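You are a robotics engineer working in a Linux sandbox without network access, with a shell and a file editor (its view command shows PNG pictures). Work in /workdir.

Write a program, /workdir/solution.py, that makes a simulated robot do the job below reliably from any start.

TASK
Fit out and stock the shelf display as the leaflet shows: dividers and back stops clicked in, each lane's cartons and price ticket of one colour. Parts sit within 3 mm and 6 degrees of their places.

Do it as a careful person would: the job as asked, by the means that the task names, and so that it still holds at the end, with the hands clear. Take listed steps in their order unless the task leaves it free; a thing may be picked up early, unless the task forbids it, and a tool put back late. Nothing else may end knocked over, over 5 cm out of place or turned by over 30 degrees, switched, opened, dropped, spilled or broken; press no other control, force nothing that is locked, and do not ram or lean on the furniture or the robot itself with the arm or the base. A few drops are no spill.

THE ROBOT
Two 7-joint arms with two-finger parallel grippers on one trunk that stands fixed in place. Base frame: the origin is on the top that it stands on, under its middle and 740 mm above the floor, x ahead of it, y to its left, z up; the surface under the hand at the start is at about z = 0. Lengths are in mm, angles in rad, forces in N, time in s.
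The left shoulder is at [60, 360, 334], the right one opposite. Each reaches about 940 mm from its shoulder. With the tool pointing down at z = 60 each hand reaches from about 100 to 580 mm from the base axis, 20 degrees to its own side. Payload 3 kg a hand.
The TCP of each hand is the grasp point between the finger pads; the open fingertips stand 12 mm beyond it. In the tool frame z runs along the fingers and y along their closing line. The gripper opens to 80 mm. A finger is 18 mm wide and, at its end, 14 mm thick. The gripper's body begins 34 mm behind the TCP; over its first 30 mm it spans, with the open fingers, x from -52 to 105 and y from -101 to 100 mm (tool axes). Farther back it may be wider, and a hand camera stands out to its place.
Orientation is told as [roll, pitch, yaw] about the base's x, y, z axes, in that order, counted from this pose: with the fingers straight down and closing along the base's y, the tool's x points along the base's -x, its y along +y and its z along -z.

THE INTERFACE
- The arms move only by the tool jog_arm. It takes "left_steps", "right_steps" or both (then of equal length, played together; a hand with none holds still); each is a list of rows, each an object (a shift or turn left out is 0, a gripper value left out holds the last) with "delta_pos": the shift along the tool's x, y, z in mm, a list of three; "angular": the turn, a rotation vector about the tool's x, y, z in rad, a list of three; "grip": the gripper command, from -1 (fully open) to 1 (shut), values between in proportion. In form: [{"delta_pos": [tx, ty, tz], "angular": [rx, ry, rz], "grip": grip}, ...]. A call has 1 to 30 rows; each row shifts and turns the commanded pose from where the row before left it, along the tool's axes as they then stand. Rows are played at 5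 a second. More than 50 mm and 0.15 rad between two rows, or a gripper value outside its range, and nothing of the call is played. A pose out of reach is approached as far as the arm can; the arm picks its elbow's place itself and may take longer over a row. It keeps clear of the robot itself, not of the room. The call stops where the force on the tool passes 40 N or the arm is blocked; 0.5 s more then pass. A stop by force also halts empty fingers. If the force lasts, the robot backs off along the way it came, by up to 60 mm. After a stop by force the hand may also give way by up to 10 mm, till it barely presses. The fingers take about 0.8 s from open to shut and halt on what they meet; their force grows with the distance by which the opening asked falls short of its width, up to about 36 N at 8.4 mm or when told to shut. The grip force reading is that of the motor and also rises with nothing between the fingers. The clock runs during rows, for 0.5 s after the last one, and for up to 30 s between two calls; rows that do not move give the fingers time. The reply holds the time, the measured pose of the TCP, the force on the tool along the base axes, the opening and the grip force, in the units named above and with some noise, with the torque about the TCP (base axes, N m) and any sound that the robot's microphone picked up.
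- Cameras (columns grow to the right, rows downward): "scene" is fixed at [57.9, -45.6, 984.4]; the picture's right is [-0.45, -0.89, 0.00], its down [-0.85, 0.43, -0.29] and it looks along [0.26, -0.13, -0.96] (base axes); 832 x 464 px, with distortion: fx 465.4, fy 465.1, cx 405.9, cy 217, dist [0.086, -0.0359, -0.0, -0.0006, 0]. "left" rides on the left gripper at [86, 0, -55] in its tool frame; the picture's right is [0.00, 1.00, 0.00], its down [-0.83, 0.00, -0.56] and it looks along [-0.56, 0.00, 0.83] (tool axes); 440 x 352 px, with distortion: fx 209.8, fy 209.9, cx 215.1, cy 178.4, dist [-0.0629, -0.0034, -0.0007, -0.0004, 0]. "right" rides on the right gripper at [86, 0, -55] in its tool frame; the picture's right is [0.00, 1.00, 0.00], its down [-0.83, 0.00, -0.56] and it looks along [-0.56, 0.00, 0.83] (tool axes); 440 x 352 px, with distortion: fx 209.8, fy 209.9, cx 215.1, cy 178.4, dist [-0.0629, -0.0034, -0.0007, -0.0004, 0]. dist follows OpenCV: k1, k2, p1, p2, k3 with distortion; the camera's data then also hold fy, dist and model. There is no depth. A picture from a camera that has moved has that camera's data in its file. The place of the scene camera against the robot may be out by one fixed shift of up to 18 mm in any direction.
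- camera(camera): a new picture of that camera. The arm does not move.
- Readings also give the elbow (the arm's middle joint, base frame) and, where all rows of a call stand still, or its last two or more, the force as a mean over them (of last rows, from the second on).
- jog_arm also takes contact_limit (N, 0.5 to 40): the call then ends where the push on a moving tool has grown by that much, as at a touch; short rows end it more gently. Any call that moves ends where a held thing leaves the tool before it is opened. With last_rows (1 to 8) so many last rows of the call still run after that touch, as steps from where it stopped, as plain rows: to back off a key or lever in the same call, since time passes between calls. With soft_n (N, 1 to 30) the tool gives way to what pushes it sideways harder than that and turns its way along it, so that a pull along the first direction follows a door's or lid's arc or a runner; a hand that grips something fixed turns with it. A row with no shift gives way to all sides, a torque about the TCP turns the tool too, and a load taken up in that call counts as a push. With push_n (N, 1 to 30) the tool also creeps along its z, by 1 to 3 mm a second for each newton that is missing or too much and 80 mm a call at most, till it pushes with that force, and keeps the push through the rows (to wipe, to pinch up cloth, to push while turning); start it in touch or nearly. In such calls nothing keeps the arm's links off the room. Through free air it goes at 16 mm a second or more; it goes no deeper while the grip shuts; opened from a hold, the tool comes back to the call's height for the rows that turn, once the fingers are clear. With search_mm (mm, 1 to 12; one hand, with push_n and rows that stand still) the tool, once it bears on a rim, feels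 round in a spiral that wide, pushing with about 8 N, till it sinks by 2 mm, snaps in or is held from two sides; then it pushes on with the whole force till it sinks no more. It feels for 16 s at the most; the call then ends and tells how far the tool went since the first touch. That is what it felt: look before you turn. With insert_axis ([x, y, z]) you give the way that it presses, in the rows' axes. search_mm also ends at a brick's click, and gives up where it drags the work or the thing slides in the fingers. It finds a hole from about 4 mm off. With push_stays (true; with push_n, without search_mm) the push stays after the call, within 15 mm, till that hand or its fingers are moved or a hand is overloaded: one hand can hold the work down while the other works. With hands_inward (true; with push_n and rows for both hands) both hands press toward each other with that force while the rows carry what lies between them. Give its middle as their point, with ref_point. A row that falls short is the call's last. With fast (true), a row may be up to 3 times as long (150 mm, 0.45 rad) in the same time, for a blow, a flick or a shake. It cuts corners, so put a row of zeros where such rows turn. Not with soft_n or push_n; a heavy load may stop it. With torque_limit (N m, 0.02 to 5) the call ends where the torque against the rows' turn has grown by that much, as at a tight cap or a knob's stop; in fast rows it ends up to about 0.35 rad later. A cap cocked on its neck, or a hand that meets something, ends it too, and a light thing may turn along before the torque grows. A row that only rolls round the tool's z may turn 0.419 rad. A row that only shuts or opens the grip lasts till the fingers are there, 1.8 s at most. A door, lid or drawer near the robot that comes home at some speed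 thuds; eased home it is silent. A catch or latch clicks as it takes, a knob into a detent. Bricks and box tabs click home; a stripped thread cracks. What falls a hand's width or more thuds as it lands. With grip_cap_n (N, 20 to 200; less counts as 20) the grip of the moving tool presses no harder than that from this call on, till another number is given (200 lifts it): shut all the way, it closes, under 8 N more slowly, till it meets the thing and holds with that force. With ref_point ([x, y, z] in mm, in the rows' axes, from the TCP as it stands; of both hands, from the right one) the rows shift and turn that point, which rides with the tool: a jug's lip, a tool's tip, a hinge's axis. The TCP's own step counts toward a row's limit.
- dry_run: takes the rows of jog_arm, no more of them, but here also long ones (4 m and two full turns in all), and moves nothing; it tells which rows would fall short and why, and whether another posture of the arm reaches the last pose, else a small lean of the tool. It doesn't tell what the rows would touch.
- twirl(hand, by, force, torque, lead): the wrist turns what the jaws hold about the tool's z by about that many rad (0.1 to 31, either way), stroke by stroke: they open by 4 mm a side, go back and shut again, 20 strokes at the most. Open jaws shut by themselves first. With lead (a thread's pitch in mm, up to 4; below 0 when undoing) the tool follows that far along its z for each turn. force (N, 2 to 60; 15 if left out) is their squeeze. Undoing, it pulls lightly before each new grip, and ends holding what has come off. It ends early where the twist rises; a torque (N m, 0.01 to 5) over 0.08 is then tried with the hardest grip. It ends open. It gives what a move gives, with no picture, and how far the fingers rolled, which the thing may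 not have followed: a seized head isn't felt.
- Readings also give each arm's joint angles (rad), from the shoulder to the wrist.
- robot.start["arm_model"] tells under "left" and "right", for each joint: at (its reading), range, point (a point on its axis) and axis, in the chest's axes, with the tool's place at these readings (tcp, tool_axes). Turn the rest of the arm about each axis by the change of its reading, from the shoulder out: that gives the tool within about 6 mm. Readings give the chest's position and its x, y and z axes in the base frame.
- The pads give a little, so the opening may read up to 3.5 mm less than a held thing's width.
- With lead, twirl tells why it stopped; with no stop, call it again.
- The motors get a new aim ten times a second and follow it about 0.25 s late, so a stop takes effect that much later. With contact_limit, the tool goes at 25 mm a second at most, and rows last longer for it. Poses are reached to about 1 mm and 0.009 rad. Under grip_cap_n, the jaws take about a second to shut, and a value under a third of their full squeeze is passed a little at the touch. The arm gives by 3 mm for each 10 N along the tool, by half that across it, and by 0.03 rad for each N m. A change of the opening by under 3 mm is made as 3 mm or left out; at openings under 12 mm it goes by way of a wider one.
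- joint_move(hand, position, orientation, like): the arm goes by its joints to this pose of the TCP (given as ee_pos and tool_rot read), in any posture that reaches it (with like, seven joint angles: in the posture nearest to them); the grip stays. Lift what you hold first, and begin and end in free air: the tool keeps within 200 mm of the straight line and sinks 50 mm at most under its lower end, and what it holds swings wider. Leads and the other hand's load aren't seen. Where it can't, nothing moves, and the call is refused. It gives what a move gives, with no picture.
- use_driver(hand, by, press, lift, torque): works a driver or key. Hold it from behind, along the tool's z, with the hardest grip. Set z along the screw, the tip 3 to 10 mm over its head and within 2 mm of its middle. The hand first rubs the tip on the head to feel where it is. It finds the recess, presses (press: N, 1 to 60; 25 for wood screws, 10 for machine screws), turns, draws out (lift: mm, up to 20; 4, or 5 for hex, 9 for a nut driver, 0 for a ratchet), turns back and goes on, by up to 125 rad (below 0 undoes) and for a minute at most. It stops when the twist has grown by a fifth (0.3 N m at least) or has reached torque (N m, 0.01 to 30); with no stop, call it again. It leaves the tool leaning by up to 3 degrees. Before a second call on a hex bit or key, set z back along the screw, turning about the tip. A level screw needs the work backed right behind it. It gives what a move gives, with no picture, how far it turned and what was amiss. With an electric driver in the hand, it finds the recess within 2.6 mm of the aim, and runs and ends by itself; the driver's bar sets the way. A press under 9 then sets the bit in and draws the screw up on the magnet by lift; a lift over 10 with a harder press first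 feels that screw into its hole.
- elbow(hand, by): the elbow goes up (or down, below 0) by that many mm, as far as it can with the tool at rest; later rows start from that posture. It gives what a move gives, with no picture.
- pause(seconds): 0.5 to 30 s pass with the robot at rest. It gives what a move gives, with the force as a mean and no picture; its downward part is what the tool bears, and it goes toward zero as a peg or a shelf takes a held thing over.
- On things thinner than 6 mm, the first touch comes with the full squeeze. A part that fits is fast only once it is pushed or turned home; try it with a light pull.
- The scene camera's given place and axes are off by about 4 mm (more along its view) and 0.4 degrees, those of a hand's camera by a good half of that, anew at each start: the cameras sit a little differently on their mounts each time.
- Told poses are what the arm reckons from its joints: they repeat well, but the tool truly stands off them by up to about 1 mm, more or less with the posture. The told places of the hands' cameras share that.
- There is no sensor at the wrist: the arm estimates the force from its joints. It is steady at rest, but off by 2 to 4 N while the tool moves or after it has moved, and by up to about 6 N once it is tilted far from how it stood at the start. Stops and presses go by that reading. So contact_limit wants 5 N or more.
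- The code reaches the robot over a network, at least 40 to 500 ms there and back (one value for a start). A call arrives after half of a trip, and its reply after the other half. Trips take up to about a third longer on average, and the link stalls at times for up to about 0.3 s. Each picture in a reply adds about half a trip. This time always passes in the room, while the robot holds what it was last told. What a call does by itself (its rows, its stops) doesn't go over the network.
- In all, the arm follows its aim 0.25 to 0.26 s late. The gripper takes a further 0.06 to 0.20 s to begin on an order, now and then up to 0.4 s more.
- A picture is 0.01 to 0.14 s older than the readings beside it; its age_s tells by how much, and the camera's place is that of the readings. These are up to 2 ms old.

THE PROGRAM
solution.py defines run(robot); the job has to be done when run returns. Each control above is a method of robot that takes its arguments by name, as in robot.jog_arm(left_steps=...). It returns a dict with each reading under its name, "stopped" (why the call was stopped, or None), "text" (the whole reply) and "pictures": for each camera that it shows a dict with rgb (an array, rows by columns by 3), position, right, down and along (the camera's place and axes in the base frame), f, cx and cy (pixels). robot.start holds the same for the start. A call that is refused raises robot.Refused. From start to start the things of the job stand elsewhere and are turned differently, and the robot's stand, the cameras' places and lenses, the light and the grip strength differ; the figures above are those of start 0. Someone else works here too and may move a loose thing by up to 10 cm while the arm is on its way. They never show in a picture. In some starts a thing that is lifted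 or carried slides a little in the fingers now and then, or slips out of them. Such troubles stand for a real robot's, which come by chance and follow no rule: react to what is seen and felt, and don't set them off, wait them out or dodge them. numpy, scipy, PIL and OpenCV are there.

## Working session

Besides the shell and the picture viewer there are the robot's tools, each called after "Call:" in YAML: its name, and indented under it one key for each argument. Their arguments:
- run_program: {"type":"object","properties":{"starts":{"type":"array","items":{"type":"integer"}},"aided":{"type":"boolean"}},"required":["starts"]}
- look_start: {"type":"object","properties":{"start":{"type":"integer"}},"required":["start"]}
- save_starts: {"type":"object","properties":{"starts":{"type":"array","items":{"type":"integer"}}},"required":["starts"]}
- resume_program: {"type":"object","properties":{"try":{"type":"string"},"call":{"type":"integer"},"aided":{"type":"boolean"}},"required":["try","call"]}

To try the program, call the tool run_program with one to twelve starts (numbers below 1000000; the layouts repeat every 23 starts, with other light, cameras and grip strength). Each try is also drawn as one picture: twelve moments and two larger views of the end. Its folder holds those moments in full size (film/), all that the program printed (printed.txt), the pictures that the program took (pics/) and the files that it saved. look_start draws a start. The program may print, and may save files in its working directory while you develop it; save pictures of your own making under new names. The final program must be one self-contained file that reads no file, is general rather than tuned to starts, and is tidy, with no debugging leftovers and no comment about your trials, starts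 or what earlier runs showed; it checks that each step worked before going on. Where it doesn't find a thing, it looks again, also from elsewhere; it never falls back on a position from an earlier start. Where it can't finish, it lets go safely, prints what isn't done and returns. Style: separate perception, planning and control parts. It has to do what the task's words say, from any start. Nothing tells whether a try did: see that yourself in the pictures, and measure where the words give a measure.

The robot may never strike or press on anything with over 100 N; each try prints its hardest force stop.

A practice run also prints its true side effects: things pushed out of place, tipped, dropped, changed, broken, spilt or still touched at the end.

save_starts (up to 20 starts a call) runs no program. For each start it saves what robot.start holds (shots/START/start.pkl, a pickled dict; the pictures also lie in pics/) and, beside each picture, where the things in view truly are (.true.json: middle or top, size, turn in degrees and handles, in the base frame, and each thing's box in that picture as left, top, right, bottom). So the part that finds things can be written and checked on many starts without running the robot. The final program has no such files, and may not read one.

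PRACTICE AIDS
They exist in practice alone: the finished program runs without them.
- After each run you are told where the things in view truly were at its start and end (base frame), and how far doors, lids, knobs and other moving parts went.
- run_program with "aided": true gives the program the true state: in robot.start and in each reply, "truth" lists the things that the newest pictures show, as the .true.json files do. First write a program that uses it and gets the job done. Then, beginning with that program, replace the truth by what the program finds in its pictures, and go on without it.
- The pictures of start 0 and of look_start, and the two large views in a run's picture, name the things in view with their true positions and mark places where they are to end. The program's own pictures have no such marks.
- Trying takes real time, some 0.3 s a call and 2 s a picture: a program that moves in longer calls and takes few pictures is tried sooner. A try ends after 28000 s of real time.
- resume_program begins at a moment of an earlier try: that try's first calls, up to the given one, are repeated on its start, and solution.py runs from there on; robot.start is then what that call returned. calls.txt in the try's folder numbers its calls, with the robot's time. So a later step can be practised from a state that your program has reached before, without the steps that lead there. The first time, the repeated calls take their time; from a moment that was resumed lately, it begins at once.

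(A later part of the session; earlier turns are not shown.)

```bash
cd /workdir && cat > /tmp/t7.py <<'E'
exec(open('dev/load.py').read()); exec(open('dev/plan.py').read())
R=Run((42,104)); W=R.place(298); part=[p for p in W.parts if p.kind is DIVIDER and not p.seat][0]; print(P(part.pose),part.middle(),W.left(),W.is_open_ground(part.middle()))
ims=[planview(W,104)]
c=[c for c in R.calls(298,320)][0]; ims.append(cropat(R.view(c),part.middle(),r=100,sc=2.2,text=c))
S=Station(W,part,part.pose); t=time.time(); M=S.rough_grasps(); a=best_access(S,True,more=M); print(len(M),a and (a.hand,a.cost,apply(a.grasp.tool,(0,0,12))),time.time()-t)
R=Run((42,44)); W=R.place(762); part=[p for p in W.parts if p.kind is TICKET and not p.seat][0]; print(P(part.pose),part.middle())
ims+=[planview(W,44)]
c=[c for c in R.calls(762,790)][0]; ims.append(cropat(R.view(c),part.middle(),r=70,sc=3.2,text=c))
S=Station(W,part,part.pose); t=time.time(); M=S.rough_grasps(); a=best_access(S,True,more=M); print(len(M),a and (a.hand,a.cost,apply(a.grasp.tool,(0,0,12))),time.time()-t)
save(ims,2)
E
python3 /tmp/t7.py; W=150 dev/tx.sh 42 104 295 335 'take\|leave\|base\|rack\|tray'
```

```text
[325.7 328.1  14.9  69.1 100.2] [326.42 352.68  10.43] 387.9733277415257 True
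0 None 0.14301586151123047
[ 200.6 -330.8   10.4  -82.2  105.9] [ 186.33 -332.86    6.28]
0 None 0.37372899055480957
 296 591.3 review divider* [375 -12.4] [0.5 0.1 0 0 0 -0.] m0.82 n83 t0.0 v1 | true [-14 -65 0.] dyaw 0 tilt 0/0
 298 596.3 SEARCH []
 315 624.3 UPDATE 3 [326 353 10.]
 315 624.3 review divider [325.7 328.1] [-0.3 0.9 1.3 -0 -0.4 -1.7] m0.82 n478 t0.0 v3 | true [0.6 0.2 0.3] dyaw 2 tilt 101/101
 315 624.3 CARRY back stop [326.9 -302.6 8 -91 0.] -> [321.1 -102.9 7 77.9 0.] seat cost 2.3
 326 644.4 locate5 back stop [326.9 -302.6] [-0.8 -0.8 0 0 0 0.7] m0.61 n186 t1.0 v1 
 326 644.4 locate5 back stop [326.9 -302.6] [-0.8 -0.8 0 0 0 0.7] m0.61 n186 t1.0 v1 
 328 651.1 locate3 back stop [326.1 -301.8] [0.2 0.7 0 0 0 0.4] m0.49 n182 t1.0 v1 
 328 651.1 locate3 back stop [326.1 -301.8] [0.1 0.3 0 0 0 -0.9] m0.44 n400 t1.0 v2 
 332 656.3 shut 3.2 34.7 [-2.3 1.8 1.2] 
```

View /tmp/v.png

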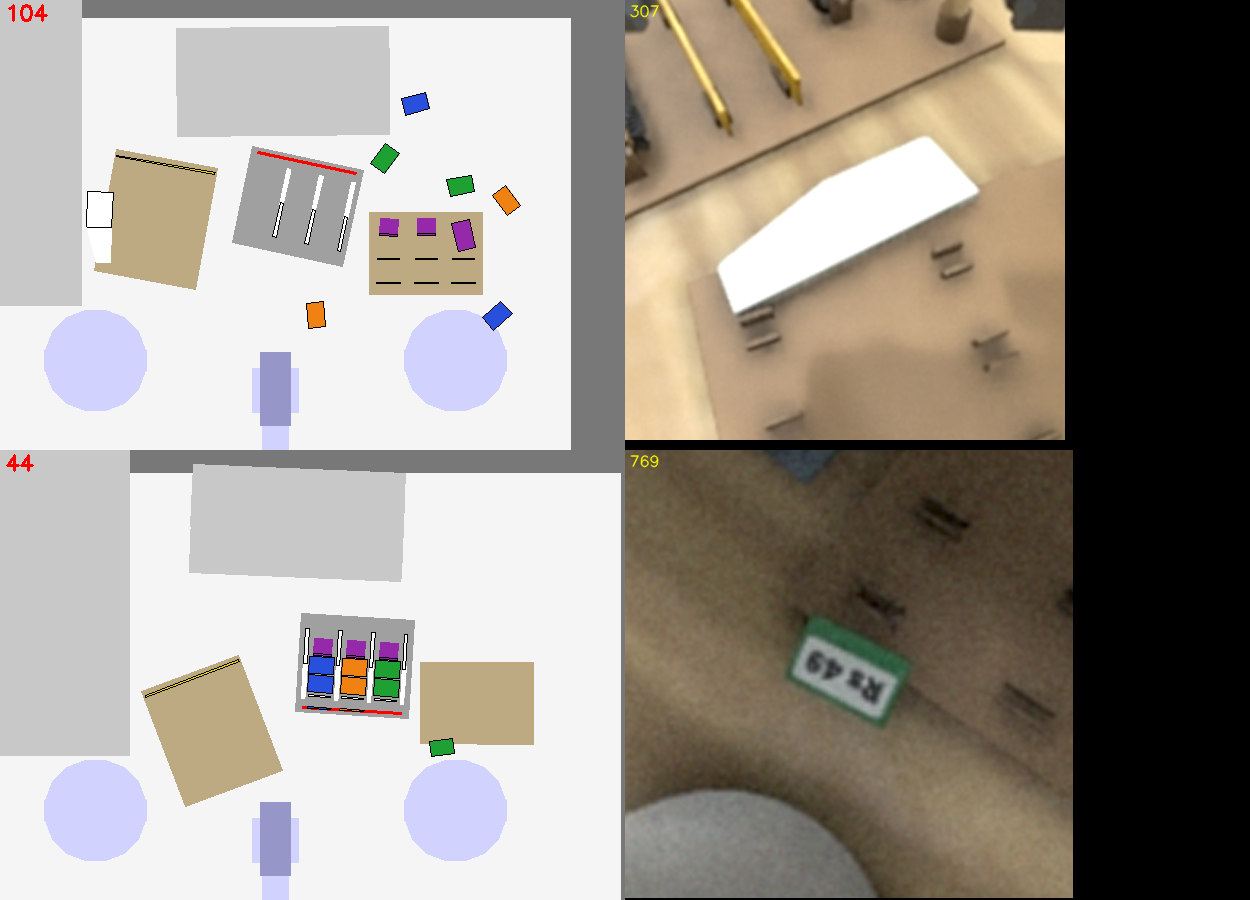

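```bash
cd /workdir && sed -n 1,166p src/e_workplace.py; W=130 dev/tx.sh 42 44 808 816 'take\|leave'; python3 - <<'E'
import cv2,glob,numpy as np
ims=[]
for s in (12,21,2,16):
    f=glob.glob(f'/workdir/shots/{s}/pics/*scene.png')[0]; ims.append(cv2.imread(f)[:400,:520])
cv2.imwrite('/tmp/v.png',np.vstack([np.hstack(ims[:2]),np.hstack(ims[2:])]))
E
```

```text
# =============================================================================
# PERCEPTION: what is known of the workplace
# =============================================================================

BENCH_FRONT, BENCH_MIDDLE = -85.0, (350.0, -300.0, 0.0)
TALLEST = 270.0  # nothing on the bench stands higher than this
TALLEST_PART = 140.0
TALLEST_LOOSE = 90.0


@dataclass(eq=False)
class Part:
    kind: Kind
    colour: str
    pose: np.ndarray
    seat: Seat = None
    mishaps: Counter = field(default_factory=Counter)  # for each hand and grasp
    moves: int = 0

    @property
    def edges(self):
        return self.kind.edges[self.colour]

    @property
    def name(self):
        return self.kind.name if len(self.kind.colours) == 1 else f"{self.colour} {self.kind.name}"

    def boxes(self):
        return self.kind.boxes.at(self.pose)

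    def middle(self):
        return apply(self.pose, self.kind.middle)

    def is_loose(self):
        """Whether it is neither in its seat nor in a clip."""
        return not self.seat and (self.kind in (CARTON, STOP) or not is_upright(self.pose))


class Workplace:
    """The bench and the things on it, as the pictures have shown them."""

    def __init__(self):
        self.ahead = self.right = 0.0
        self.leaflet = self.lanes = None
        self.boards, self.homes = {}, {}  # their poses now, and before the robot slid them
        self.parts, self.lost = [], []
        self.out_of_reach = []  # hands, and the spots that they have failed to get to

    @property
    def base(self):
        return self.boards[BASE]

    def left(self):
        """Where the kit ends to the left; other people's things may stand beyond."""
        return max(board.plate.at(where).corners()[..., 1].max() for board, where in self.boards.items()) + 25

    def room(self, height=0.0):
        """Walls, leaflet and the bench, filled to a height; what is not known is taken to be full."""
        known = not self.missing()
        left = self.left() if known else -2500
        boxes = Boxes.spanning((BENCH_FRONT, 1500, -2500, 2500, -100, height if known else TALLEST_PART),
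                               (self.ahead, 1500, -2500, 2500, 0, 2000), (-1000, 1500, -2500, self.right, 0, 2000),
                               (170, 400, left, 2500, 0, 75), (400, 1500, left, 2500, 0, TALLEST))
        return boxes + LEAFLET_BOXES.at(self.leaflet) if known else boxes

    def things(self, without=(), fine=True):
        """The boards and the parts."""
        boards = [(BASE_BULK if board is BASE and not fine else board.boxes).at(where)
                  for board, where in self.boards.items() if board not in without]
        return Boxes.joined(boards + [part.boxes() for part in self.parts if part not in without])

    def candidates(self, seat):
        return [part for part in self.parts
                if part.kind is seat.kind and part.colour == seat.colour(self.lanes) and not part.seat]

    def open_seats(self, seats):
        return [seat for seat in seats if all(part.seat is not seat for part in self.parts)]

    def board_under(self, point):
        return next((board for board, where in self.boards.items()
                     if board.plate.at(where).distance((point[0], point[1], 1.0))[0] <= 0), None)

    def riders(self, board):
        return [part for part in self.parts if self.board_under(part.middle()) is board]

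    def fixtures(self, board):
        """The parts that sit fast on a board: clicked into the base, or upright in a holder's clips."""
        if board is BASE:
            return [part for part in self.parts if part.seat and part.kind.clicks]
        return [part for part in self.riders(board) if part.kind not in (STOP, CARTON) and is_upright(part.pose)]

    def model(self, board):
        """The edges and boxes of a board with its fixtures."""
        fixed = [(part, inverse(self.boards[board]) @ part.pose) for part in self.fixtures(board)]
        return (Edges.joined([BASE_EDGES] * (board is BASE) + [part.edges.at(where) for part, where in fixed]),
                Boxes.joined([board.boxes] + [part.kind.boxes.at(where) for part, where in fixed]))

    def move(self, board, where):
        """Notes a new pose of a board, and of the parts that ride on it."""
        where = flat_pose(*where[:2, 3], yaw_of(where))
        for part in self.riders(board):
            part.pose = where @ inverse(self.boards[board]) @ part.pose
        self.boards[board] = where

    def lose(self, part):
        part.seat = None
        self.parts = [other for other in self.parts if other is not part]
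        self.lost.append(part)

    def note(self, part, where, seat=None):
        part.pose, part.seat = where, seat
        self.parts = [other for other in self.parts if other is not part] + [part]
        self.lost = [other for other in self.lost if other is not part]

    def without(self, parts):
        other = copy.copy(self)
        other.parts = [part for part in self.parts if part not in parts]
        return other

    def after_move(self, board, where):
        other = copy.copy(self)
        other.parts, other.boards = [copy.copy(part) for part in self.parts], dict(self.boards)
        other.move(board, where)
        return other

    def floor_at(self, point):
        """The height of what a thing would lie on there, or None beyond the kit's part of the bench."""
        if not (BENCH_FRONT < point[0] < self.ahead and self.right < point[1] < 640):
            return None
        board = self.board_under(point)
        return board.height if board else 0.0

    def holder_height(self, point):
        """The same for a thing that stands on a holder, wherever that may be."""
        return None if self.floor_at(point) is None else BOARD

    def settled(self, kind, where):
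        """The nearest pose in which a part rests squarely on what is under it."""
        rest, middle = kind.rest_of(where), apply(where, kind.middle)
        square = flat_pose(0, 0, yaw_of(where @ inverse(rest)), self.floor_at(middle) or 0.0) @ rest
        return shifted(square, (middle - apply(square, kind.middle)) * (1, 1, 0))

    def is_open_ground(self, points):
        """For each point, whether a part of the kit could be at that spot."""
        x, y = points[..., 0], points[..., 1]
        return ((BENCH_FRONT < x) & (x < self.ahead) & (self.right < y) & (y < self.left() + 100)
                & (LEAFLET_BOXES.at(self.leaflet).distance(points * (1, 1, 0) + 30 * Z).min(-1) > 5))

    def solid(self, without=()):
        """The bench, the leaflet, the boards' plates and the parts."""
        plates = Boxes.joined(board.plate.at(where) for board, where in self.boards.items())
        return self.room()[:1] + LEAFLET_BOXES.at(self.leaflet) + plates + self.things([*without, *self.boards])

    def could_rest(self, part, where):
        """Whether a part at this pose would neither be sunk in something nor float."""
        boxes, solid = part.kind.boxes.at(where), self.solid([part])
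        return boxes.gap(solid) > -4.5 and boxes.at(pose(-6.5 * Z)).gap(solid + self.things([part])) < -2

    def sockets(self, kind):
        """The poses of the empty seats and clips for a kind of part."""
        poses = ([self.base @ seat.pose for seat in SEATS if seat.kind is kind]
                 + [where @ stand for board, where in self.boards.items() for other, stand in board.stands if other is kind])
        return [where for where in poses
                if all(misplacement(kind, where, part.pose)[0] > 15 for part in self.parts if part.kind is kind)]
 815 1751.6 held [0 0.3 0.1 0 -0 0.] [0.86, 0.8, 0.57, 0.83] | true [-0.6 0.8 -1.] dyaw 0 tilt 20/20
 815 1751.6 base [0.7 0.4 -0.1 0 0 0.] m0.65 n988
 816 1758.0 jog [451.9 -154.7 200.8] [1.1 -0.2 -0.4] row 23 (right hand): the held thing left the tool; the commanded pose is now 
 816 1758.0 SETBACK the right hand was stopped on its way down
 816 1758.0 SETBACK the header slipped out of the fingers
```

View /tmp/v.png

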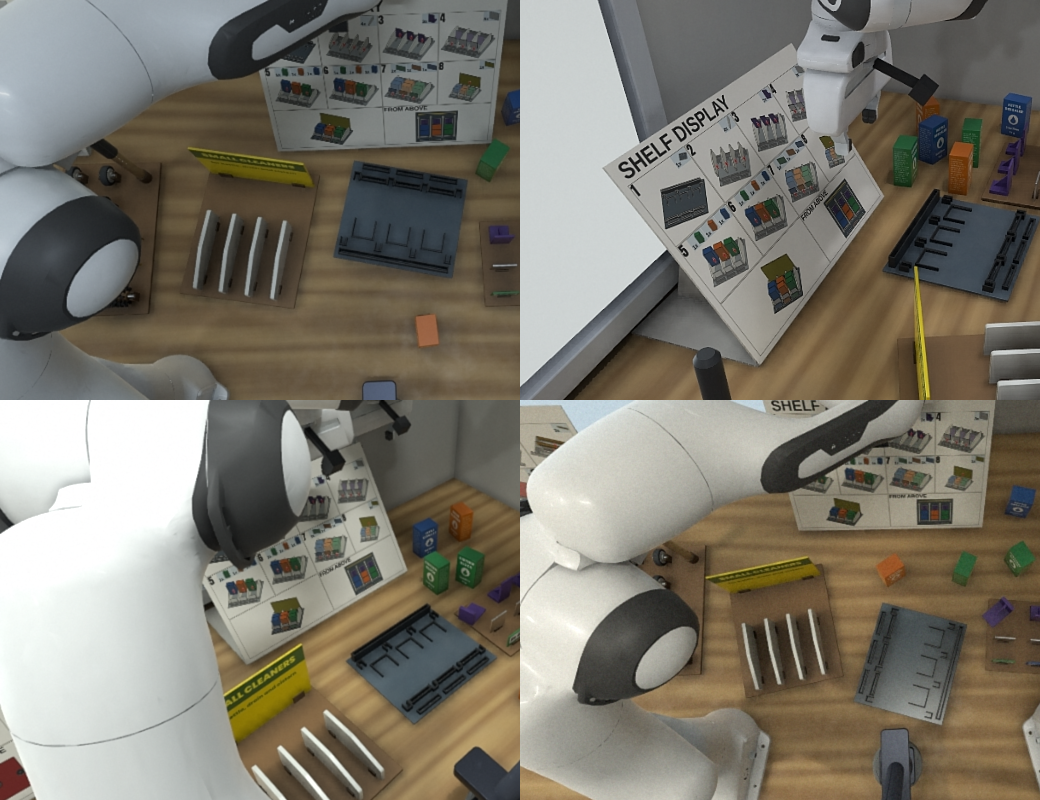

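```bash
cd /workdir && cat dev/mcrake.py; cat src/i_arms.py; sed -n 1,75p src/f_motion.py
```

```text
a=sys_argv=__import__('sys').argv[:]; __import__('sys').argv[1:]=[]
exec(open('/workdir/dev/mcdrop.py').read())
import re
for l in open(f'/tmp/m{a[1]}.txt'):
    m=re.match(r'(\d+) (\d+) (carton|back stop)',l)
    if not m: continue
    n,k=int(m[1]),int(m[2]); W,p,seat=sample(n,KINDS[m[3]],np.random.default_rng(100*n+k)); t=time.time()
    c=rescue(W,[seat]); print(l.strip()[:70],'| %.0fs'%(time.time()-t),c and (c.take.grasp.width,c.take.hand,round(float(c.cost),1),(c.target.where-c.source.where)[:2,3].round(),round(c.take.grasp.cost,1)),flush=True)


# =============================================================================
# CONTROL: moving through free space and looking round
# =============================================================================

SURVEY_HEIGHT = 410.0
LONGEST_HOP = 520.0
SIDES = QUARTER + np.array([0.75, -0.75, np.pi])  # headings in a thing's frame: twice at its front, once at its back


class NoWay(Setback):
    pass


class Arms:
    """Moves one arm at a time round what is known of the workplace."""

    def __init__(self, rig, place):
        self.rig, self.place = rig, place
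        self.hold = self.felt_at = None
        self.rng = np.random.default_rng(0)

    def load(self):
        """The boxes of the part that a hand holds."""
        return self.hold.boxes().at(self.rig.tool(self.hold.hand)) if self.hold else Boxes()

    def is_gripping(self, hand, grasp):
        return max(grasp.width - 4.0, 1.0) < self.rig.opening(hand) < grasp.span + 2.5

    def take_hold(self, hold):
        self.hold, self.felt_at = hold, self.rig.tool(hold.hand) @ hold.pose

    def check_hold(self):
        """Notes where the held part has got to, or that it has slipped out."""
        hold = self.hold
        if hold and not self.is_gripping(hold.hand, hold.grasp):
            self.drop_hold("slipped out of the fingers")
        if hold:
            self.take_hold(hold)

    def drop_hold(self, why):
        """The held part counts as lost, halfway along its way since it was last felt."""
        hold, self.hold = self.hold, None
        hold.part.pose = between(self.felt_at, self.rig.tool(hold.hand) @ hold.pose, 0.5)
        self.place.lose(hold.part)
        raise Setback(f"the {hold.part.name} {why}", hold.part.middle())

    def look(self, hand):
        """A picture in which a held part is blanked out."""
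        return self.rig.look(hand).without(self.load().grown(1.0))

    def space(self, hand, height=TALLEST_PART, other=None):
        """The room for an arm that is to stay above a height."""
        obstacles, load = self.place.room(height) + self.place.things(fine=False), None
        if self.hold and self.hold.hand == hand:
            load = spheres_round(self.hold.boxes())
        elif other is None:
            obstacles += self.load()
        return Space(hand, obstacles, self.rig.joints(other_hand(hand)) if other is None else other, load)

    def go(self, hand, joints):
        """Goes to a posture, keeping above the parts as far as the way's two ends allow."""
        space, ends = self.space(hand), np.array([self.rig.joints(hand), joints])
        lowest = (sphere_places(hand, ends, space.load)[..., 2] - space.radius)[:, space.link >= 2].min()
        space = self.space(hand, np.clip(lowest - 15, 0, TALLEST_PART))
        way = space.way(*ends, self.rng, margin=25.0) or space.way(*ends, self.rng, margin=11.0)
        if way is None:
            raise NoWay(f"the {hand} arm finds no free way")
        for goal in way:
            start = self.rig.joints(hand)
            count = int(np.ceil(np.linalg.norm((goal - start) * JOINT_SWEEP) / LONGEST_HOP))
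            for k in range(count):
                self._hop(hand, start + (goal - start) * (k + 1) / count)
                self.check_hold()

    def _hop(self, hand, joints, halvings=2):
        """One move by the joints; if that is refused, shorter ones, and in the end rows of the tool."""
        start = self.rig.joints(hand)
        if self.rig.hop(hand, joints):
            return
        if halvings:
            self._hop(hand, (start + joints) / 2, halvings - 1)
            self._hop(hand, joints, halvings - 1)
            return
        self.rig.jog(hand, *[tool_pose(hand, q) for q in np.linspace(start, joints, 5)[1:]], step=15)
        if np.linalg.norm((self.rig.joints(hand) - joints) * JOINT_SWEEP) > 150:
            raise NoWay(f"the {hand} arm does not reach a posture")

    def rise(self, hand, height):
        """Draws the hand straight up, as far as that is within easy reach."""
        tool, joints = self.rig.aim[hand], self.rig.joints(hand)
        for _ in range(int(np.ceil((height - tool[2, 3]) / 20))):
            joints, reached = follow(hand, joints, shifted(tool, 20 * Z))
            if not reached or limit_margin(joints) < 0.03:
                break
            tool = shifted(tool, 20 * Z)
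        if tool is not self.rig.aim[hand]:
            self.rig.jog(hand, tool, step=20)

    def park(self, hand):
        if np.abs(self.rig.joints(hand) - PARKED).max() > 0.15:
            self.rise(hand, TALLEST_PART + 50)
            self.go(hand, PARKED)

    def look_from(self, hands, cameras):
        """A picture from the first of the camera poses that one of the hands can take, or None."""
        spaces = [self.space(hand, other=PARKED) for hand in hands]
        for camera, space in itertools.product(cameras, spaces):
            hand = space.hand
            joints, cost = space.viewing_postures(camera, self.rig.mount[hand])
            if len(joints):
                with contextlib.suppress(NoWay):
                    self.park(other_hand(hand))
                    self.rise(hand, TALLEST_PART + 50)
                    effort = np.linalg.norm((joints - self.rig.joints(hand)) * JOINT_SWEEP, axis=1) / 1000
                    self.go(hand, joints[np.argmin(cost + effort)])
                    if self.rig.opening(hand) < 60 and not (self.hold and self.hold.hand == hand):
                        self.rig.set_fingers(hand, FULL_OPENING)
                    return self.look(hand)
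        return None

    def look_round(self, point, distance, headings):
        """Pictures of a spot on the bench from several sides."""
        hands, point = nearest_hands(point[1]), np.array([*point[:2], 30.0])
        views = [self.look_from(hands, cameras_round(point, distance, heading)) for heading in headings]
        return [view for view in views if view]

    def sweep(self, columns):
        """Pictures of the bench from high up: along each column from the near side and from the far side."""
        views = []
        for hand in HANDS:
            mine = [y for y in columns if nearest_hands(y)[0] == hand]
            for x, y, heading in [(250, y, 0.0) for y in mine] + [(540, y, np.pi) for y in mine[::-1]]:
                cameras = [camera_pose((x + shift, y, SURVEY_HEIGHT), heading + turn, 0.35)
                           for shift in (0, 50, -50) for turn in (0, 0.4, -0.4)]
                views.append(self.look_from([hand], cameras))
        return [view for view in views if view]


def nearest_hands(y):
    return HANDS if y > -60 else HANDS[::-1]


# =============================================================================
# PLANNING: postures and ways through free space
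# =============================================================================

PARKED = np.array([0.0, -0.9, 0.0, 2.0, 0.0, 1.2, 0.0])
JOINT_SWEEP = np.array([800.0, 800, 550, 600, 280, 280, 130])
WALL_PLAY = np.array([0, 0, 40, 40, 40, 12, 12, 0])  # for each link; the robot may put its elbow elsewhere than asked
SELF_PAIRS = ((0, 5), (0, 6), (0, 7), (1, 5), (1, 6), (1, 7), (2, 5), (2, 6), (2, 7), (3, 7))


class Space:
    """The room as one arm meets it, with the other arm at rest and, maybe, a load in the hand."""

    def __init__(self, hand, obstacles, other_joints, load=None):
        self.hand, self.load = hand, load
        self.obstacles = obstacles + TRUNK
        self.radius, self.link = SPHERES[:, 3], SPHERE_LINK
        if load is not None:
            self.radius = np.concatenate([self.radius, load[:, 3]])
            self.link = np.concatenate([self.link, [HAND_LINK] * len(load)])
        is_wall = np.append(obstacles.half[:, 2] > TALLEST, np.zeros(len(TRUNK)))
        self.keep_off = (self.radius[:, None] + np.outer(WALL_PLAY[self.link], is_wall)).astype(np.float32)
        self.other = sphere_places(other_hand(hand), other_joints)
        self.pairs = np.nonzero(sum(np.outer(self.link == a, self.link == b) for a, b in SELF_PAIRS))

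    def clearance(self, joints, near_work=False):
        """Least distance for each posture. Near the work, the room of the hand itself is judged elsewhere."""
        places = sphere_places(self.hand, np.atleast_2d(joints), self.load)
        spared = (self.link == HAND_LINK) & near_work
        outer = (self.link >= 2) & ~spared
        room = (self.obstacles.distance(places[:, outer]) - self.keep_off[outer]).min((1, 2))
        i, j = self.pairs
        own = np.linalg.norm(places[:, i] - places[:, j], axis=-1) - self.radius[i] - self.radius[j]
        own[:, (self.link[i] == 0) & spared[j]] = np.inf
        square = (places ** 2).sum(-1)[..., None] - 2 * places @ self.other.T + (self.other ** 2).sum(-1)
        other = np.sqrt(np.maximum(square, 0)) - self.radius[:, None] - SPHERES[:, 3]
        other[:, np.outer(spared, np.isin(SPHERE_LINK, (0, HAND_LINK)))] = np.inf
        return np.minimum(room, np.minimum(own.min(-1), other.min((1, 2)) - 12.0))

    def line_is_free(self, a, b, margins):
        """Whether the straight way between two postures keeps the wanted room; less is asked near its ends."""
        length = np.linalg.norm((b - a) * JOINT_SWEEP)
        share = np.linspace(0, 1, int(length / 22) + 2)
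        wanted = np.minimum(margins[1], np.minimum(margins[0] + 0.1 * share * length,
                                                   margins[2] + 0.1 * (1 - share) * length))
        for some in (slice(None, None, 6), slice(None)):
            if (self.clearance(a + share[some, None] * (b - a)) < wanted[some] - 0.5).any():
                return False
        return True

    def way(self, start, goal, rng, margin):
        """Postures that lead from start to goal by free straight lines, or None."""
        ends = np.minimum(self.clearance([start, goal]) - 2.0, margin)

        def free(a, b):
            at = [ends[0] if q is start else ends[1] if q is goal else margin for q in (a, b)]
            return self.line_is_free(a, b, (at[0], margin, at[1]))

        if free(start, goal):
            return [goal]
        for rise in (60, 130, 220):
            raised = [follow(self.hand, q, shifted(tool_pose(self.hand, q), rise * Z))[0] for q in (start, goal)]
            chain = [start] + raised + [goal]
            if limit_margin(np.array(raised)).min() > 0.03 and all(map(free, chain, chain[1:])):
                return self._shortened(chain, free)[1:]
        chain = self._grow_trees(start, goal, free, rng)
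        return chain and self._shortened(chain, free)[1:]

    @staticmethod
    def _shortened(chain, free):
        short, at = [chain[0]], 0
        while at < len(chain) - 1:
            at = next(k for k in range(len(chain) - 1, at, -1) if k == at + 1 or free(chain[at], chain[k]))
```

```bash
cd /workdir; wc -l src/*.py; cat src/k_handler.py
```

```text
   213 src/a_geometry.py
   144 src/b_robot.py
   336 src/c_edges.py
   221 src/d_models.py
   295 src/e_finding.py
   205 src/e_workplace.py
   219 src/e_zwatch.py
   161 src/f_motion.py
   273 src/g_grasps.py
   248 src/g_routes.py
   208 src/g_tasks.py
   105 src/h_rig.py
   142 src/i_arms.py
   330 src/k_handler.py
   132 src/l_job.py
  3232 total


# =============================================================================
# CONTROL: taking, passing on and leaving parts
# =============================================================================

TOUCH, HARDEST_PUSH = 8.0, 30.0  # N
GENTLE_GRIP, FULL_GRIP = 20, 200
OVERSHOOT = 2.0  # of a finger that opens from a hold
HEADER_SHUNT = 17.0
LONGEST_SLIDE = 24.0  # by which a part may sit higher in the fingers than it seems to


class Handler:
    """Handles the parts, looking before each step and checking after it."""

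    def __init__(self, arms, watch):
        self.arms, self.watch, self.rig, self.place = arms, watch, arms.rig, arms.place
        self.way_down = {}
        self.alarms = 0

    def perform(self, carry):
        (self.drag if carry.slide else self.carry if carry.take.grasp.width else self.rake)(carry)

    def carry(self, carry):
        part, take = carry.source.part, carry.take
        self._grip(carry.source, take, functools.partial(self._locate, part))
        held = inverse(self.rig.tool(take.hand)) @ part.pose
        if self.rig.opening(take.hand) < take.grasp.width + 2.5:
            held = squared(held, take.grasp)
        self.arms.take_hold(Hold(part, take.hand, held, take.grasp, carry.target))
        self.place.parts.remove(part)
        part.moves += 1
        self._lift()
        if carry.handover:
            self._pass_on(carry.handover, carry.leave)
        self.leave(carry.target, carry.leave)

    def drag(self, carry):
        """Slides a board over the bench."""
        def locate(views, doubt):
            return self._locate_board(board, views[-1], doubt) @ carry.source.on_board

        hand, board = carry.take.hand, carry.source.board
        self._grip(carry.source, carry.take, locate)
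        grip = inverse(carry.slide[0]) @ self.rig.aim[hand]
        self.rig.jog(hand, *[where @ grip for where in carry.slide[1:]], step=3)
        self.rig.jog(hand, self.rig.corrected(hand, carry.slide[-1] @ grip), step=2)
        self.rig.jog(hand, rest=3, soft_n=3)
        self.place.move(board, self.rig.tool(hand) @ inverse(grip))
        self.rig.set_fingers(hand, carry.leave.opening)
        self.way_down[hand] = carry.leave.tools
        self.withdraw()
        self._locate_board(board, self.arms.look(hand), 8.0)

    def rake(self, carry):
        """Draws a part over the bench with the shut fingers bearing on it."""
        part, hand, tools = carry.source.part, carry.take.hand, carry.take.tools
        shift = carry.target.where[:3, 3] - carry.source.where[:3, 3]
        part.moves += 1
        self._arrive(carry.take)
        tools = moved_along(tools, self._locate(part, [self.arms.look(hand)], 5.0) @ carry.take.grasp.tool)
        self.rig.set_fingers(hand, 0)
        self._come_down(hand, tools[:-1] + [shifted(tools[-1], 6 * Z)], carry.source)
        self.rig.press(hand, TOUCH)
        bearing = self.rig.aim[hand]
        self.rig.press(hand, TOUCH, shifted(bearing, shift), rest=0)
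        self.way_down[hand] = moved_along(carry.leave.tools, self.rig.aim[hand])
        part.pose = shifted(part.pose, (self.rig.aim[hand] - bearing)[:3, 3] * (1, 1, 0))
        self.withdraw()
        self.watch.update(self.arms.look_round(part.middle(), 260, (0.0, 2.1, -2.1)), part.middle())

    def leave(self, station, access):
        """Puts the held part down, or into its socket or clip."""
        hold, hand = self.arms.hold, access.hand
        hold.tries += 1
        self._arrive(access)
        where = self._look_to_leave(station, 6.0)
        if np.any(np.array(apart(where @ inverse(hold.pose), access.tools[-1])) > (3.0, 0.04)):
            raise Setback(f"the {hold.part.name} needs another way down")
        tools = moved_along(access.tools, where @ inverse(hold.pose))
        upper, lower = cut_at_hover(tools, hand_boxes(hold.grasp.span) + hold.boxes(), self.place.things(), 6.5)
        self._come_down(hand, upper, station)
        where = self._look_to_leave(station, 2.5)
        tools = moved_along(upper[-1:] + lower, where @ inverse(hold.pose))
        if not self._insert(tools, station):
            self._check_reach(hand, station)
            hold.misses += 1
            hold.part.mishaps[hand, hold.grasp] += 1
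            raise Setback(f"the {hold.part.name} did not go home")
        opening = max(access.opening, self.rig.opening(hand) + 3.3)
        if hold.part.kind is CARTON:
            self._rise_clear(hand, opening)
        self.rig.set_fingers(hand, opening)
        self.arms.hold = None
        self.place.note(hold.part, shifted(where, (station.where[2, 3] - where[2, 3]) * Z), station.seat)
        self.withdraw(upper[-1][2, 3])
        self._check_left(hold.part, self.arms.look(hand))
        self.withdraw()
        self.alarms = 0
        if hold.part.kind is HEADER and not station.seat:  # its ends do not show from above
            self.watch.update(self.arms.look_round(where[:3, 3], 290, yaw_of(where) + SIDES), where[:3, 3])

    def let_go(self):
        """Lowers the held part till it touches something, and lets go of it."""
        hold, start = self.arms.hold, self.rig.aim[self.arms.hold.hand]
        self.way_down[hold.hand] = [start]
        self.rig.jog(hold.hand, shifted(start, -self.arms.load().corners()[..., 2].min() * Z), step=5, contact_limit=TOUCH)
        self.rig.set_fingers(hold.hand, hold.grasp.span + 2 * TAKING_PLAY)
        self.arms.drop_hold("had to be let go")

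    def withdraw(self, height=np.inf):
        """Takes each hand back up the way it came, at first straight up; it stays below `height` if that is given."""
        for hand, tools in list(self.way_down.items()):
            here = self.rig.aim[hand]
            above = [tool for tool in tools[::-1] if here[2, 3] + 2 < tool[2, 3] <= height + 0.1]
            if above:
                first = shifted(here, min(above[0][2, 3] - here[2, 3], 25) * Z)
                self.rig.jog(hand, first, step=5, contact_limit=25)
                self.rig.jog(hand, *above)
            if height == np.inf:
                del self.way_down[hand]

    def _arrive(self, access):
        hand = access.hand
        self.arms.park(other_hand(hand))
        effort = np.linalg.norm((access.joints - self.rig.joints(hand)) * JOINT_SWEEP, axis=1) / 4000
        self.arms.go(hand, access.joints[np.argmin(access.costs + effort)])

    def _check_reach(self, hand, station):
        if self.rig.is_cramped:
            self.place.out_of_reach.append((hand, station.where[:3, 3]))
            raise Setback(f"the {hand} arm is too cramped to get down with the {station.part.name}")

    def _rise_clear(self, hand, opening):
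        """The fingers overshoot as they open, so between two cartons they first rise just clear of their tops."""
        cartons = Boxes.joined(part.boxes() for part in self.place.parts if part.kind is CARTON)
        fingers = finger_boxes(opening + 2 * OVERSHOOT)
        tools = [shifted(self.rig.aim[hand], rise * Z) for rise in range(13)]
        clear = next((tool for tool in tools if fingers.at(tool).gap(cartons) > 2.4), tools[0])
        if clear is not tools[0]:
            self.rig.jog(hand, clear, step=3)

    def _come_down(self, hand, tools, station):
        self.way_down[hand] = tools
        if not self.rig.jog(hand, *tools[1:], step=5, contact_limit=1.5 * TOUCH):
            self._check_reach(hand, station)
            raise Setback(f"the {hand} hand was stopped on its way down", self.rig.tool(hand)[:3, 3])

    def _lower(self, hand, tools):
        """Follows the poses in short stages that make up for the arm's lag; tells whether nothing was touched."""
        return all(self.rig.jog(hand, self.rig.corrected(hand, tool), step=4, contact_limit=TOUCH)
                   for tool in spaced(tools, 14))

    def _locate(self, part, views, doubt):
        """A part's pose by all these pictures, if the newest still shows it there."""
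        if self.watch.locate(part, views[-1:], doubt).is_below(0.28):
            raise Setback(f"the {part.name} is not seen where it was", part.middle())
        part.pose = self.watch.locate(part, views, doubt).pose
        return part.pose

    def _locate_board(self, board, view, doubt):
        where = self.watch.locate_board(board, [view], doubt)
        if where is None:
            raise Setback(f"the {board.name} is not seen where it was", self.place.boards[board][:3, 3])
        return where

    def _check_surroundings(self, view, where):
        """Asks for a new look if something near the work has moved, but not over and over for the same step."""
        spots = self.watch.surprises(view, where[:3, 3]) if self.alarms < 2 else []
        if spots:
            self.alarms += 1
            raise Setback("something has moved", spots[0])

    def _grip(self, station, access, locate):
        """Goes down to a thing, locating it on the way, and shuts the fingers on it."""
        def look_for_goal(doubt, leeway):
            views.append(self.arms.look(hand))
            tool = locate(views, doubt) @ access.grasp.tool
            self._check_surroundings(views[-1], station.where)
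            if np.any(np.array(apart(tool, access.tools[-1])) > leeway):
                raise Setback(f"the {part.name} needs another grasp")
            return tool

        hand, part, views = access.hand, station.part, []
        self.rig.set_fingers(hand, access.opening, grip_cap_n=GENTLE_GRIP if part.kind in (CARTON, TICKET) else FULL_GRIP)
        part.mishaps[hand, access.grasp] += 1
        self._arrive(access)
        goal = look_for_goal(5.0, (4.0, 0.08))
        upper, lower = cut_at_hover(moved_along(access.tools, goal), hand_boxes(access.opening), self.place.things(), 8.5)
        self._come_down(hand, upper, station)
        goal = look_for_goal(3.0, (6.0, 0.12))
        self._lower(hand, moved_along(upper[-1:] + lower, goal))
        reached = apart(self.rig.tool(hand), goal)[0] < 3.5
        if reached:
            self.rig.set_fingers(hand, 0)
        else:
            self._check_reach(hand, station)
        if not (reached and self.arms.is_gripping(hand, access.grasp)):
            self.rig.set_fingers(hand, access.opening)
            raise Setback(f"the fingers missed the {part.name}", part.middle())
        part.mishaps[hand, access.grasp] -= 1

    def _lift(self):
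        hold = self.arms.hold
        free = self.rig.jog(hold.hand, shifted(self.rig.aim[hold.hand], 12 * Z), step=3, contact_limit=2 * TOUCH)
        self.arms.check_hold()
        if not free:
            self.rig.set_fingers(hold.hand, hold.grasp.span + 2 * TAKING_PLAY)
            self.arms.hold = None
            self.place.note(hold.part, hold.part.pose)
            hold.part.mishaps[hold.hand, hold.grasp] += 1
            raise Setback(f"the {hold.part.name} does not come free", hold.part.middle())
        self.withdraw()
        self.arms.check_hold()

    def _pass_on(self, handover, access):
        hold, grasp = self.arms.hold, access.grasp
        giver, taker = hold.hand, access.hand
        self.arms.go(giver, handover.giver)
        self.arms.check_hold()
        hold.pose = self.watch.locate_held(hold.part, hold.pose, self.rig.look(giver), 0.18)
        if handover_room(hold.true_grasp(), grasp) < 3:
            raise Setback(f"the {hold.part.name} cannot be passed on as it is held")
        self.rig.set_fingers(taker, grasp.width + 14, grip_cap_n=GENTLE_GRIP)
        self.arms.go(taker, handover.taker)
        stand_off = self.rig.aim[taker]
        where = self.rig.tool(giver) @ hold.pose
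        for back in (STAND_OFF, 28):
            self.rig.jog(taker, backed(where @ grasp.tool, back), step=4, contact_limit=TOUCH)
            giving = hand_boxes(hold.grasp.width).at(self.rig.tool(giver))
            where = self.watch.locate_offered(hold.part, where, self.rig.look(taker), giving)
        reached = self._lower(taker, [backed(where @ grasp.tool, back) for back in (28, 0)])
        if reached:
            self.rig.set_fingers(taker, 0, grip_cap_n=GENTLE_GRIP if hold.part.kind in (CARTON, TICKET) else FULL_GRIP)
        if not (reached and self.arms.is_gripping(taker, grasp)):
            self.rig.set_fingers(taker, grasp.width + 14)
            self.rig.jog(taker, stand_off, step=5)
            hold.part.mishaps[giver, hold.grasp] += 1
            raise Setback(f"the {taker} hand missed the {hold.part.name}")
        self.rig.set_fingers(giver, hold.grasp.width + 14)
        held = squared(inverse(self.rig.tool(taker)) @ where, grasp)
        self.arms.take_hold(Hold(hold.part, taker, held, grasp, hold.target))
        self.rig.jog(giver, backed(self.rig.aim[giver], STAND_OFF), step=5, contact_limit=2 * TOUCH)
        self.arms.check_hold()

    def _look_to_leave(self, station, doubt):
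        """Where a picture shows the held part's place; how the part is held is measured anew."""
        hold = self.arms.hold
        self.arms.check_hold()
        view = self.rig.look(hold.hand)
        hold.pose = self.watch.locate_held(hold.part, hold.pose, view, 0.08 if hold.misses or hold.part.kind is TICKET else 0.18)
        view = view.without(self.arms.load().grown(1.0))
        where = self._locate_board(station.board, view, doubt) @ station.on_board if station.board else station.where
        self._check_surroundings(view, where)
        return where

    def _insert(self, tools, station):
        """Lowers the held part along the tool poses till it bears, and presses it home; tells whether it got there."""
        hold, goal, rim, snaps = self.arms.hold, tools[-1], station.rim, self.rig.snaps
        hand, clicks = hold.hand, bool(station.seat) and hold.part.kind.clicks

        def height():
            return self.rig.tool(hand)[2, 3] - goal[2, 3]

        def is_down():
            return abs(height()) < (1.5 if hold.has_slid() else max(rim - 2.5, 4.2))

        def has_clicked():
            return self.rig.snaps > snaps

        over = [shifted(goal, (rim + lift) * Z) for lift in (4.5, 1.5)]
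        if self._lower(hand, [tool for tool in tools if tool[2, 3] > over[0][2, 3]] + over):
            self.rig.jog(hand, self.rig.corrected(hand, shifted(goal, -LONGEST_SLIDE * Z)), step=2, contact_limit=TOUCH)
        is_in = is_down()
        for force in (10, 18, 28, HARDEST_PUSH, HARDEST_PUSH) if clicks else (8, 10) if rim else ():
            self.arms.check_hold()
            if height() > rim + 8 or (has_clicked() if clicks else is_in and height() < 1.3):
                break
            feeling = {"search_mm": 3} if not is_in else {"soft_n": 3} if force == HARDEST_PUSH else {}
            is_in |= self.rig.press(hand, force, **feeling) or is_down()
            if is_in and (feeling and not has_clicked() or not clicks):  # feeling round leaves a part leaning
                straight = between(shifted(goal, height() * Z), self.rig.tool(hand), 0.25)
                self.rig.jog(hand, straight, step=2, contact_limit=TOUCH)
        for side in (-1, 1) if hold.part.kind is HEADER and station.seat and is_in else ():
            if height() > 5:  # it has caught on one end of its slot and hangs askew, till it is slid off that end
                for shift, rest in ((side * HEADER_SHUNT, 5), (0, 14)):
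                    self.rig.press(hand, TOUCH, shifted(goal, shift * station.where[:3, 0] + height() * Z), rest=rest)
        self.arms.check_hold()
        if clicks:
            return has_clicked() or is_in and self._holds_fast(hand)
        return is_in and (height() < 2.5 or hold.misses > 0) if rim else height() < 3.5

    def _holds_fast(self, hand):
        """Tries a part that has been pressed in with a light pull, which may also make it click."""
        snaps, start = self.rig.snaps, self.rig.aim[hand]
        if self.rig.jog(hand, shifted(start, 6 * Z), step=1, contact_limit=0.75 * TOUCH) and self.rig.snaps == snaps:
            return False
        self.rig.jog(hand, start, step=2, contact_limit=2 * TOUCH)
        return True

    def _check_left(self, part, view):
        """Makes sure that a part has stayed where it was put."""
        found = self.watch.review(part, [view])
        if found.is_below(0.22) or found.is_above(0.4) and has_strayed(part.kind, part.pose, found.pose, True):
            raise Setback(f"the {part.name} is not seen to stand as it was put", part.middle())


def squared(held, grasp):
    """A part's pose in the tool's frame once the pads have turned it square and centred it."""
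    k = np.abs(held[1, :3]).argmax()
    sine = np.cross(held[:3, k] * np.sign(held[1, k]), Y)
    held = pose(turn=rot_of(unit(sine) * np.arcsin(np.linalg.norm(sine)))) @ held
    return shifted(held, -apply(held, grasp.tool[:3, 3])[1] * Y)


def moved_along(tools, goal):
    """The tool poses, all shifted and turned on the spot as the last one is to reach the goal."""
    shift, turn = goal[:3, 3] - tools[-1][:3, 3], goal[:3, :3] @ tools[-1][:3, :3].T
    return [pose(tool[:3, 3] + shift, turn @ tool[:3, :3]) for tool in tools]


def cut_at_hover(tools, body, things, room):
    """A way down in two parts, cut where the body first comes within `room` of the things."""
    for k, ends in enumerate(zip(tools, tools[1:]), 1):
        chain = spaced(ends, 3)
        for hover, tool in zip(chain, chain[1:]):
            if body.at(tool).gap(things) < room:
                return tools[:k] + [hover], tools[k:]
    return tools, tools[-1:]
```

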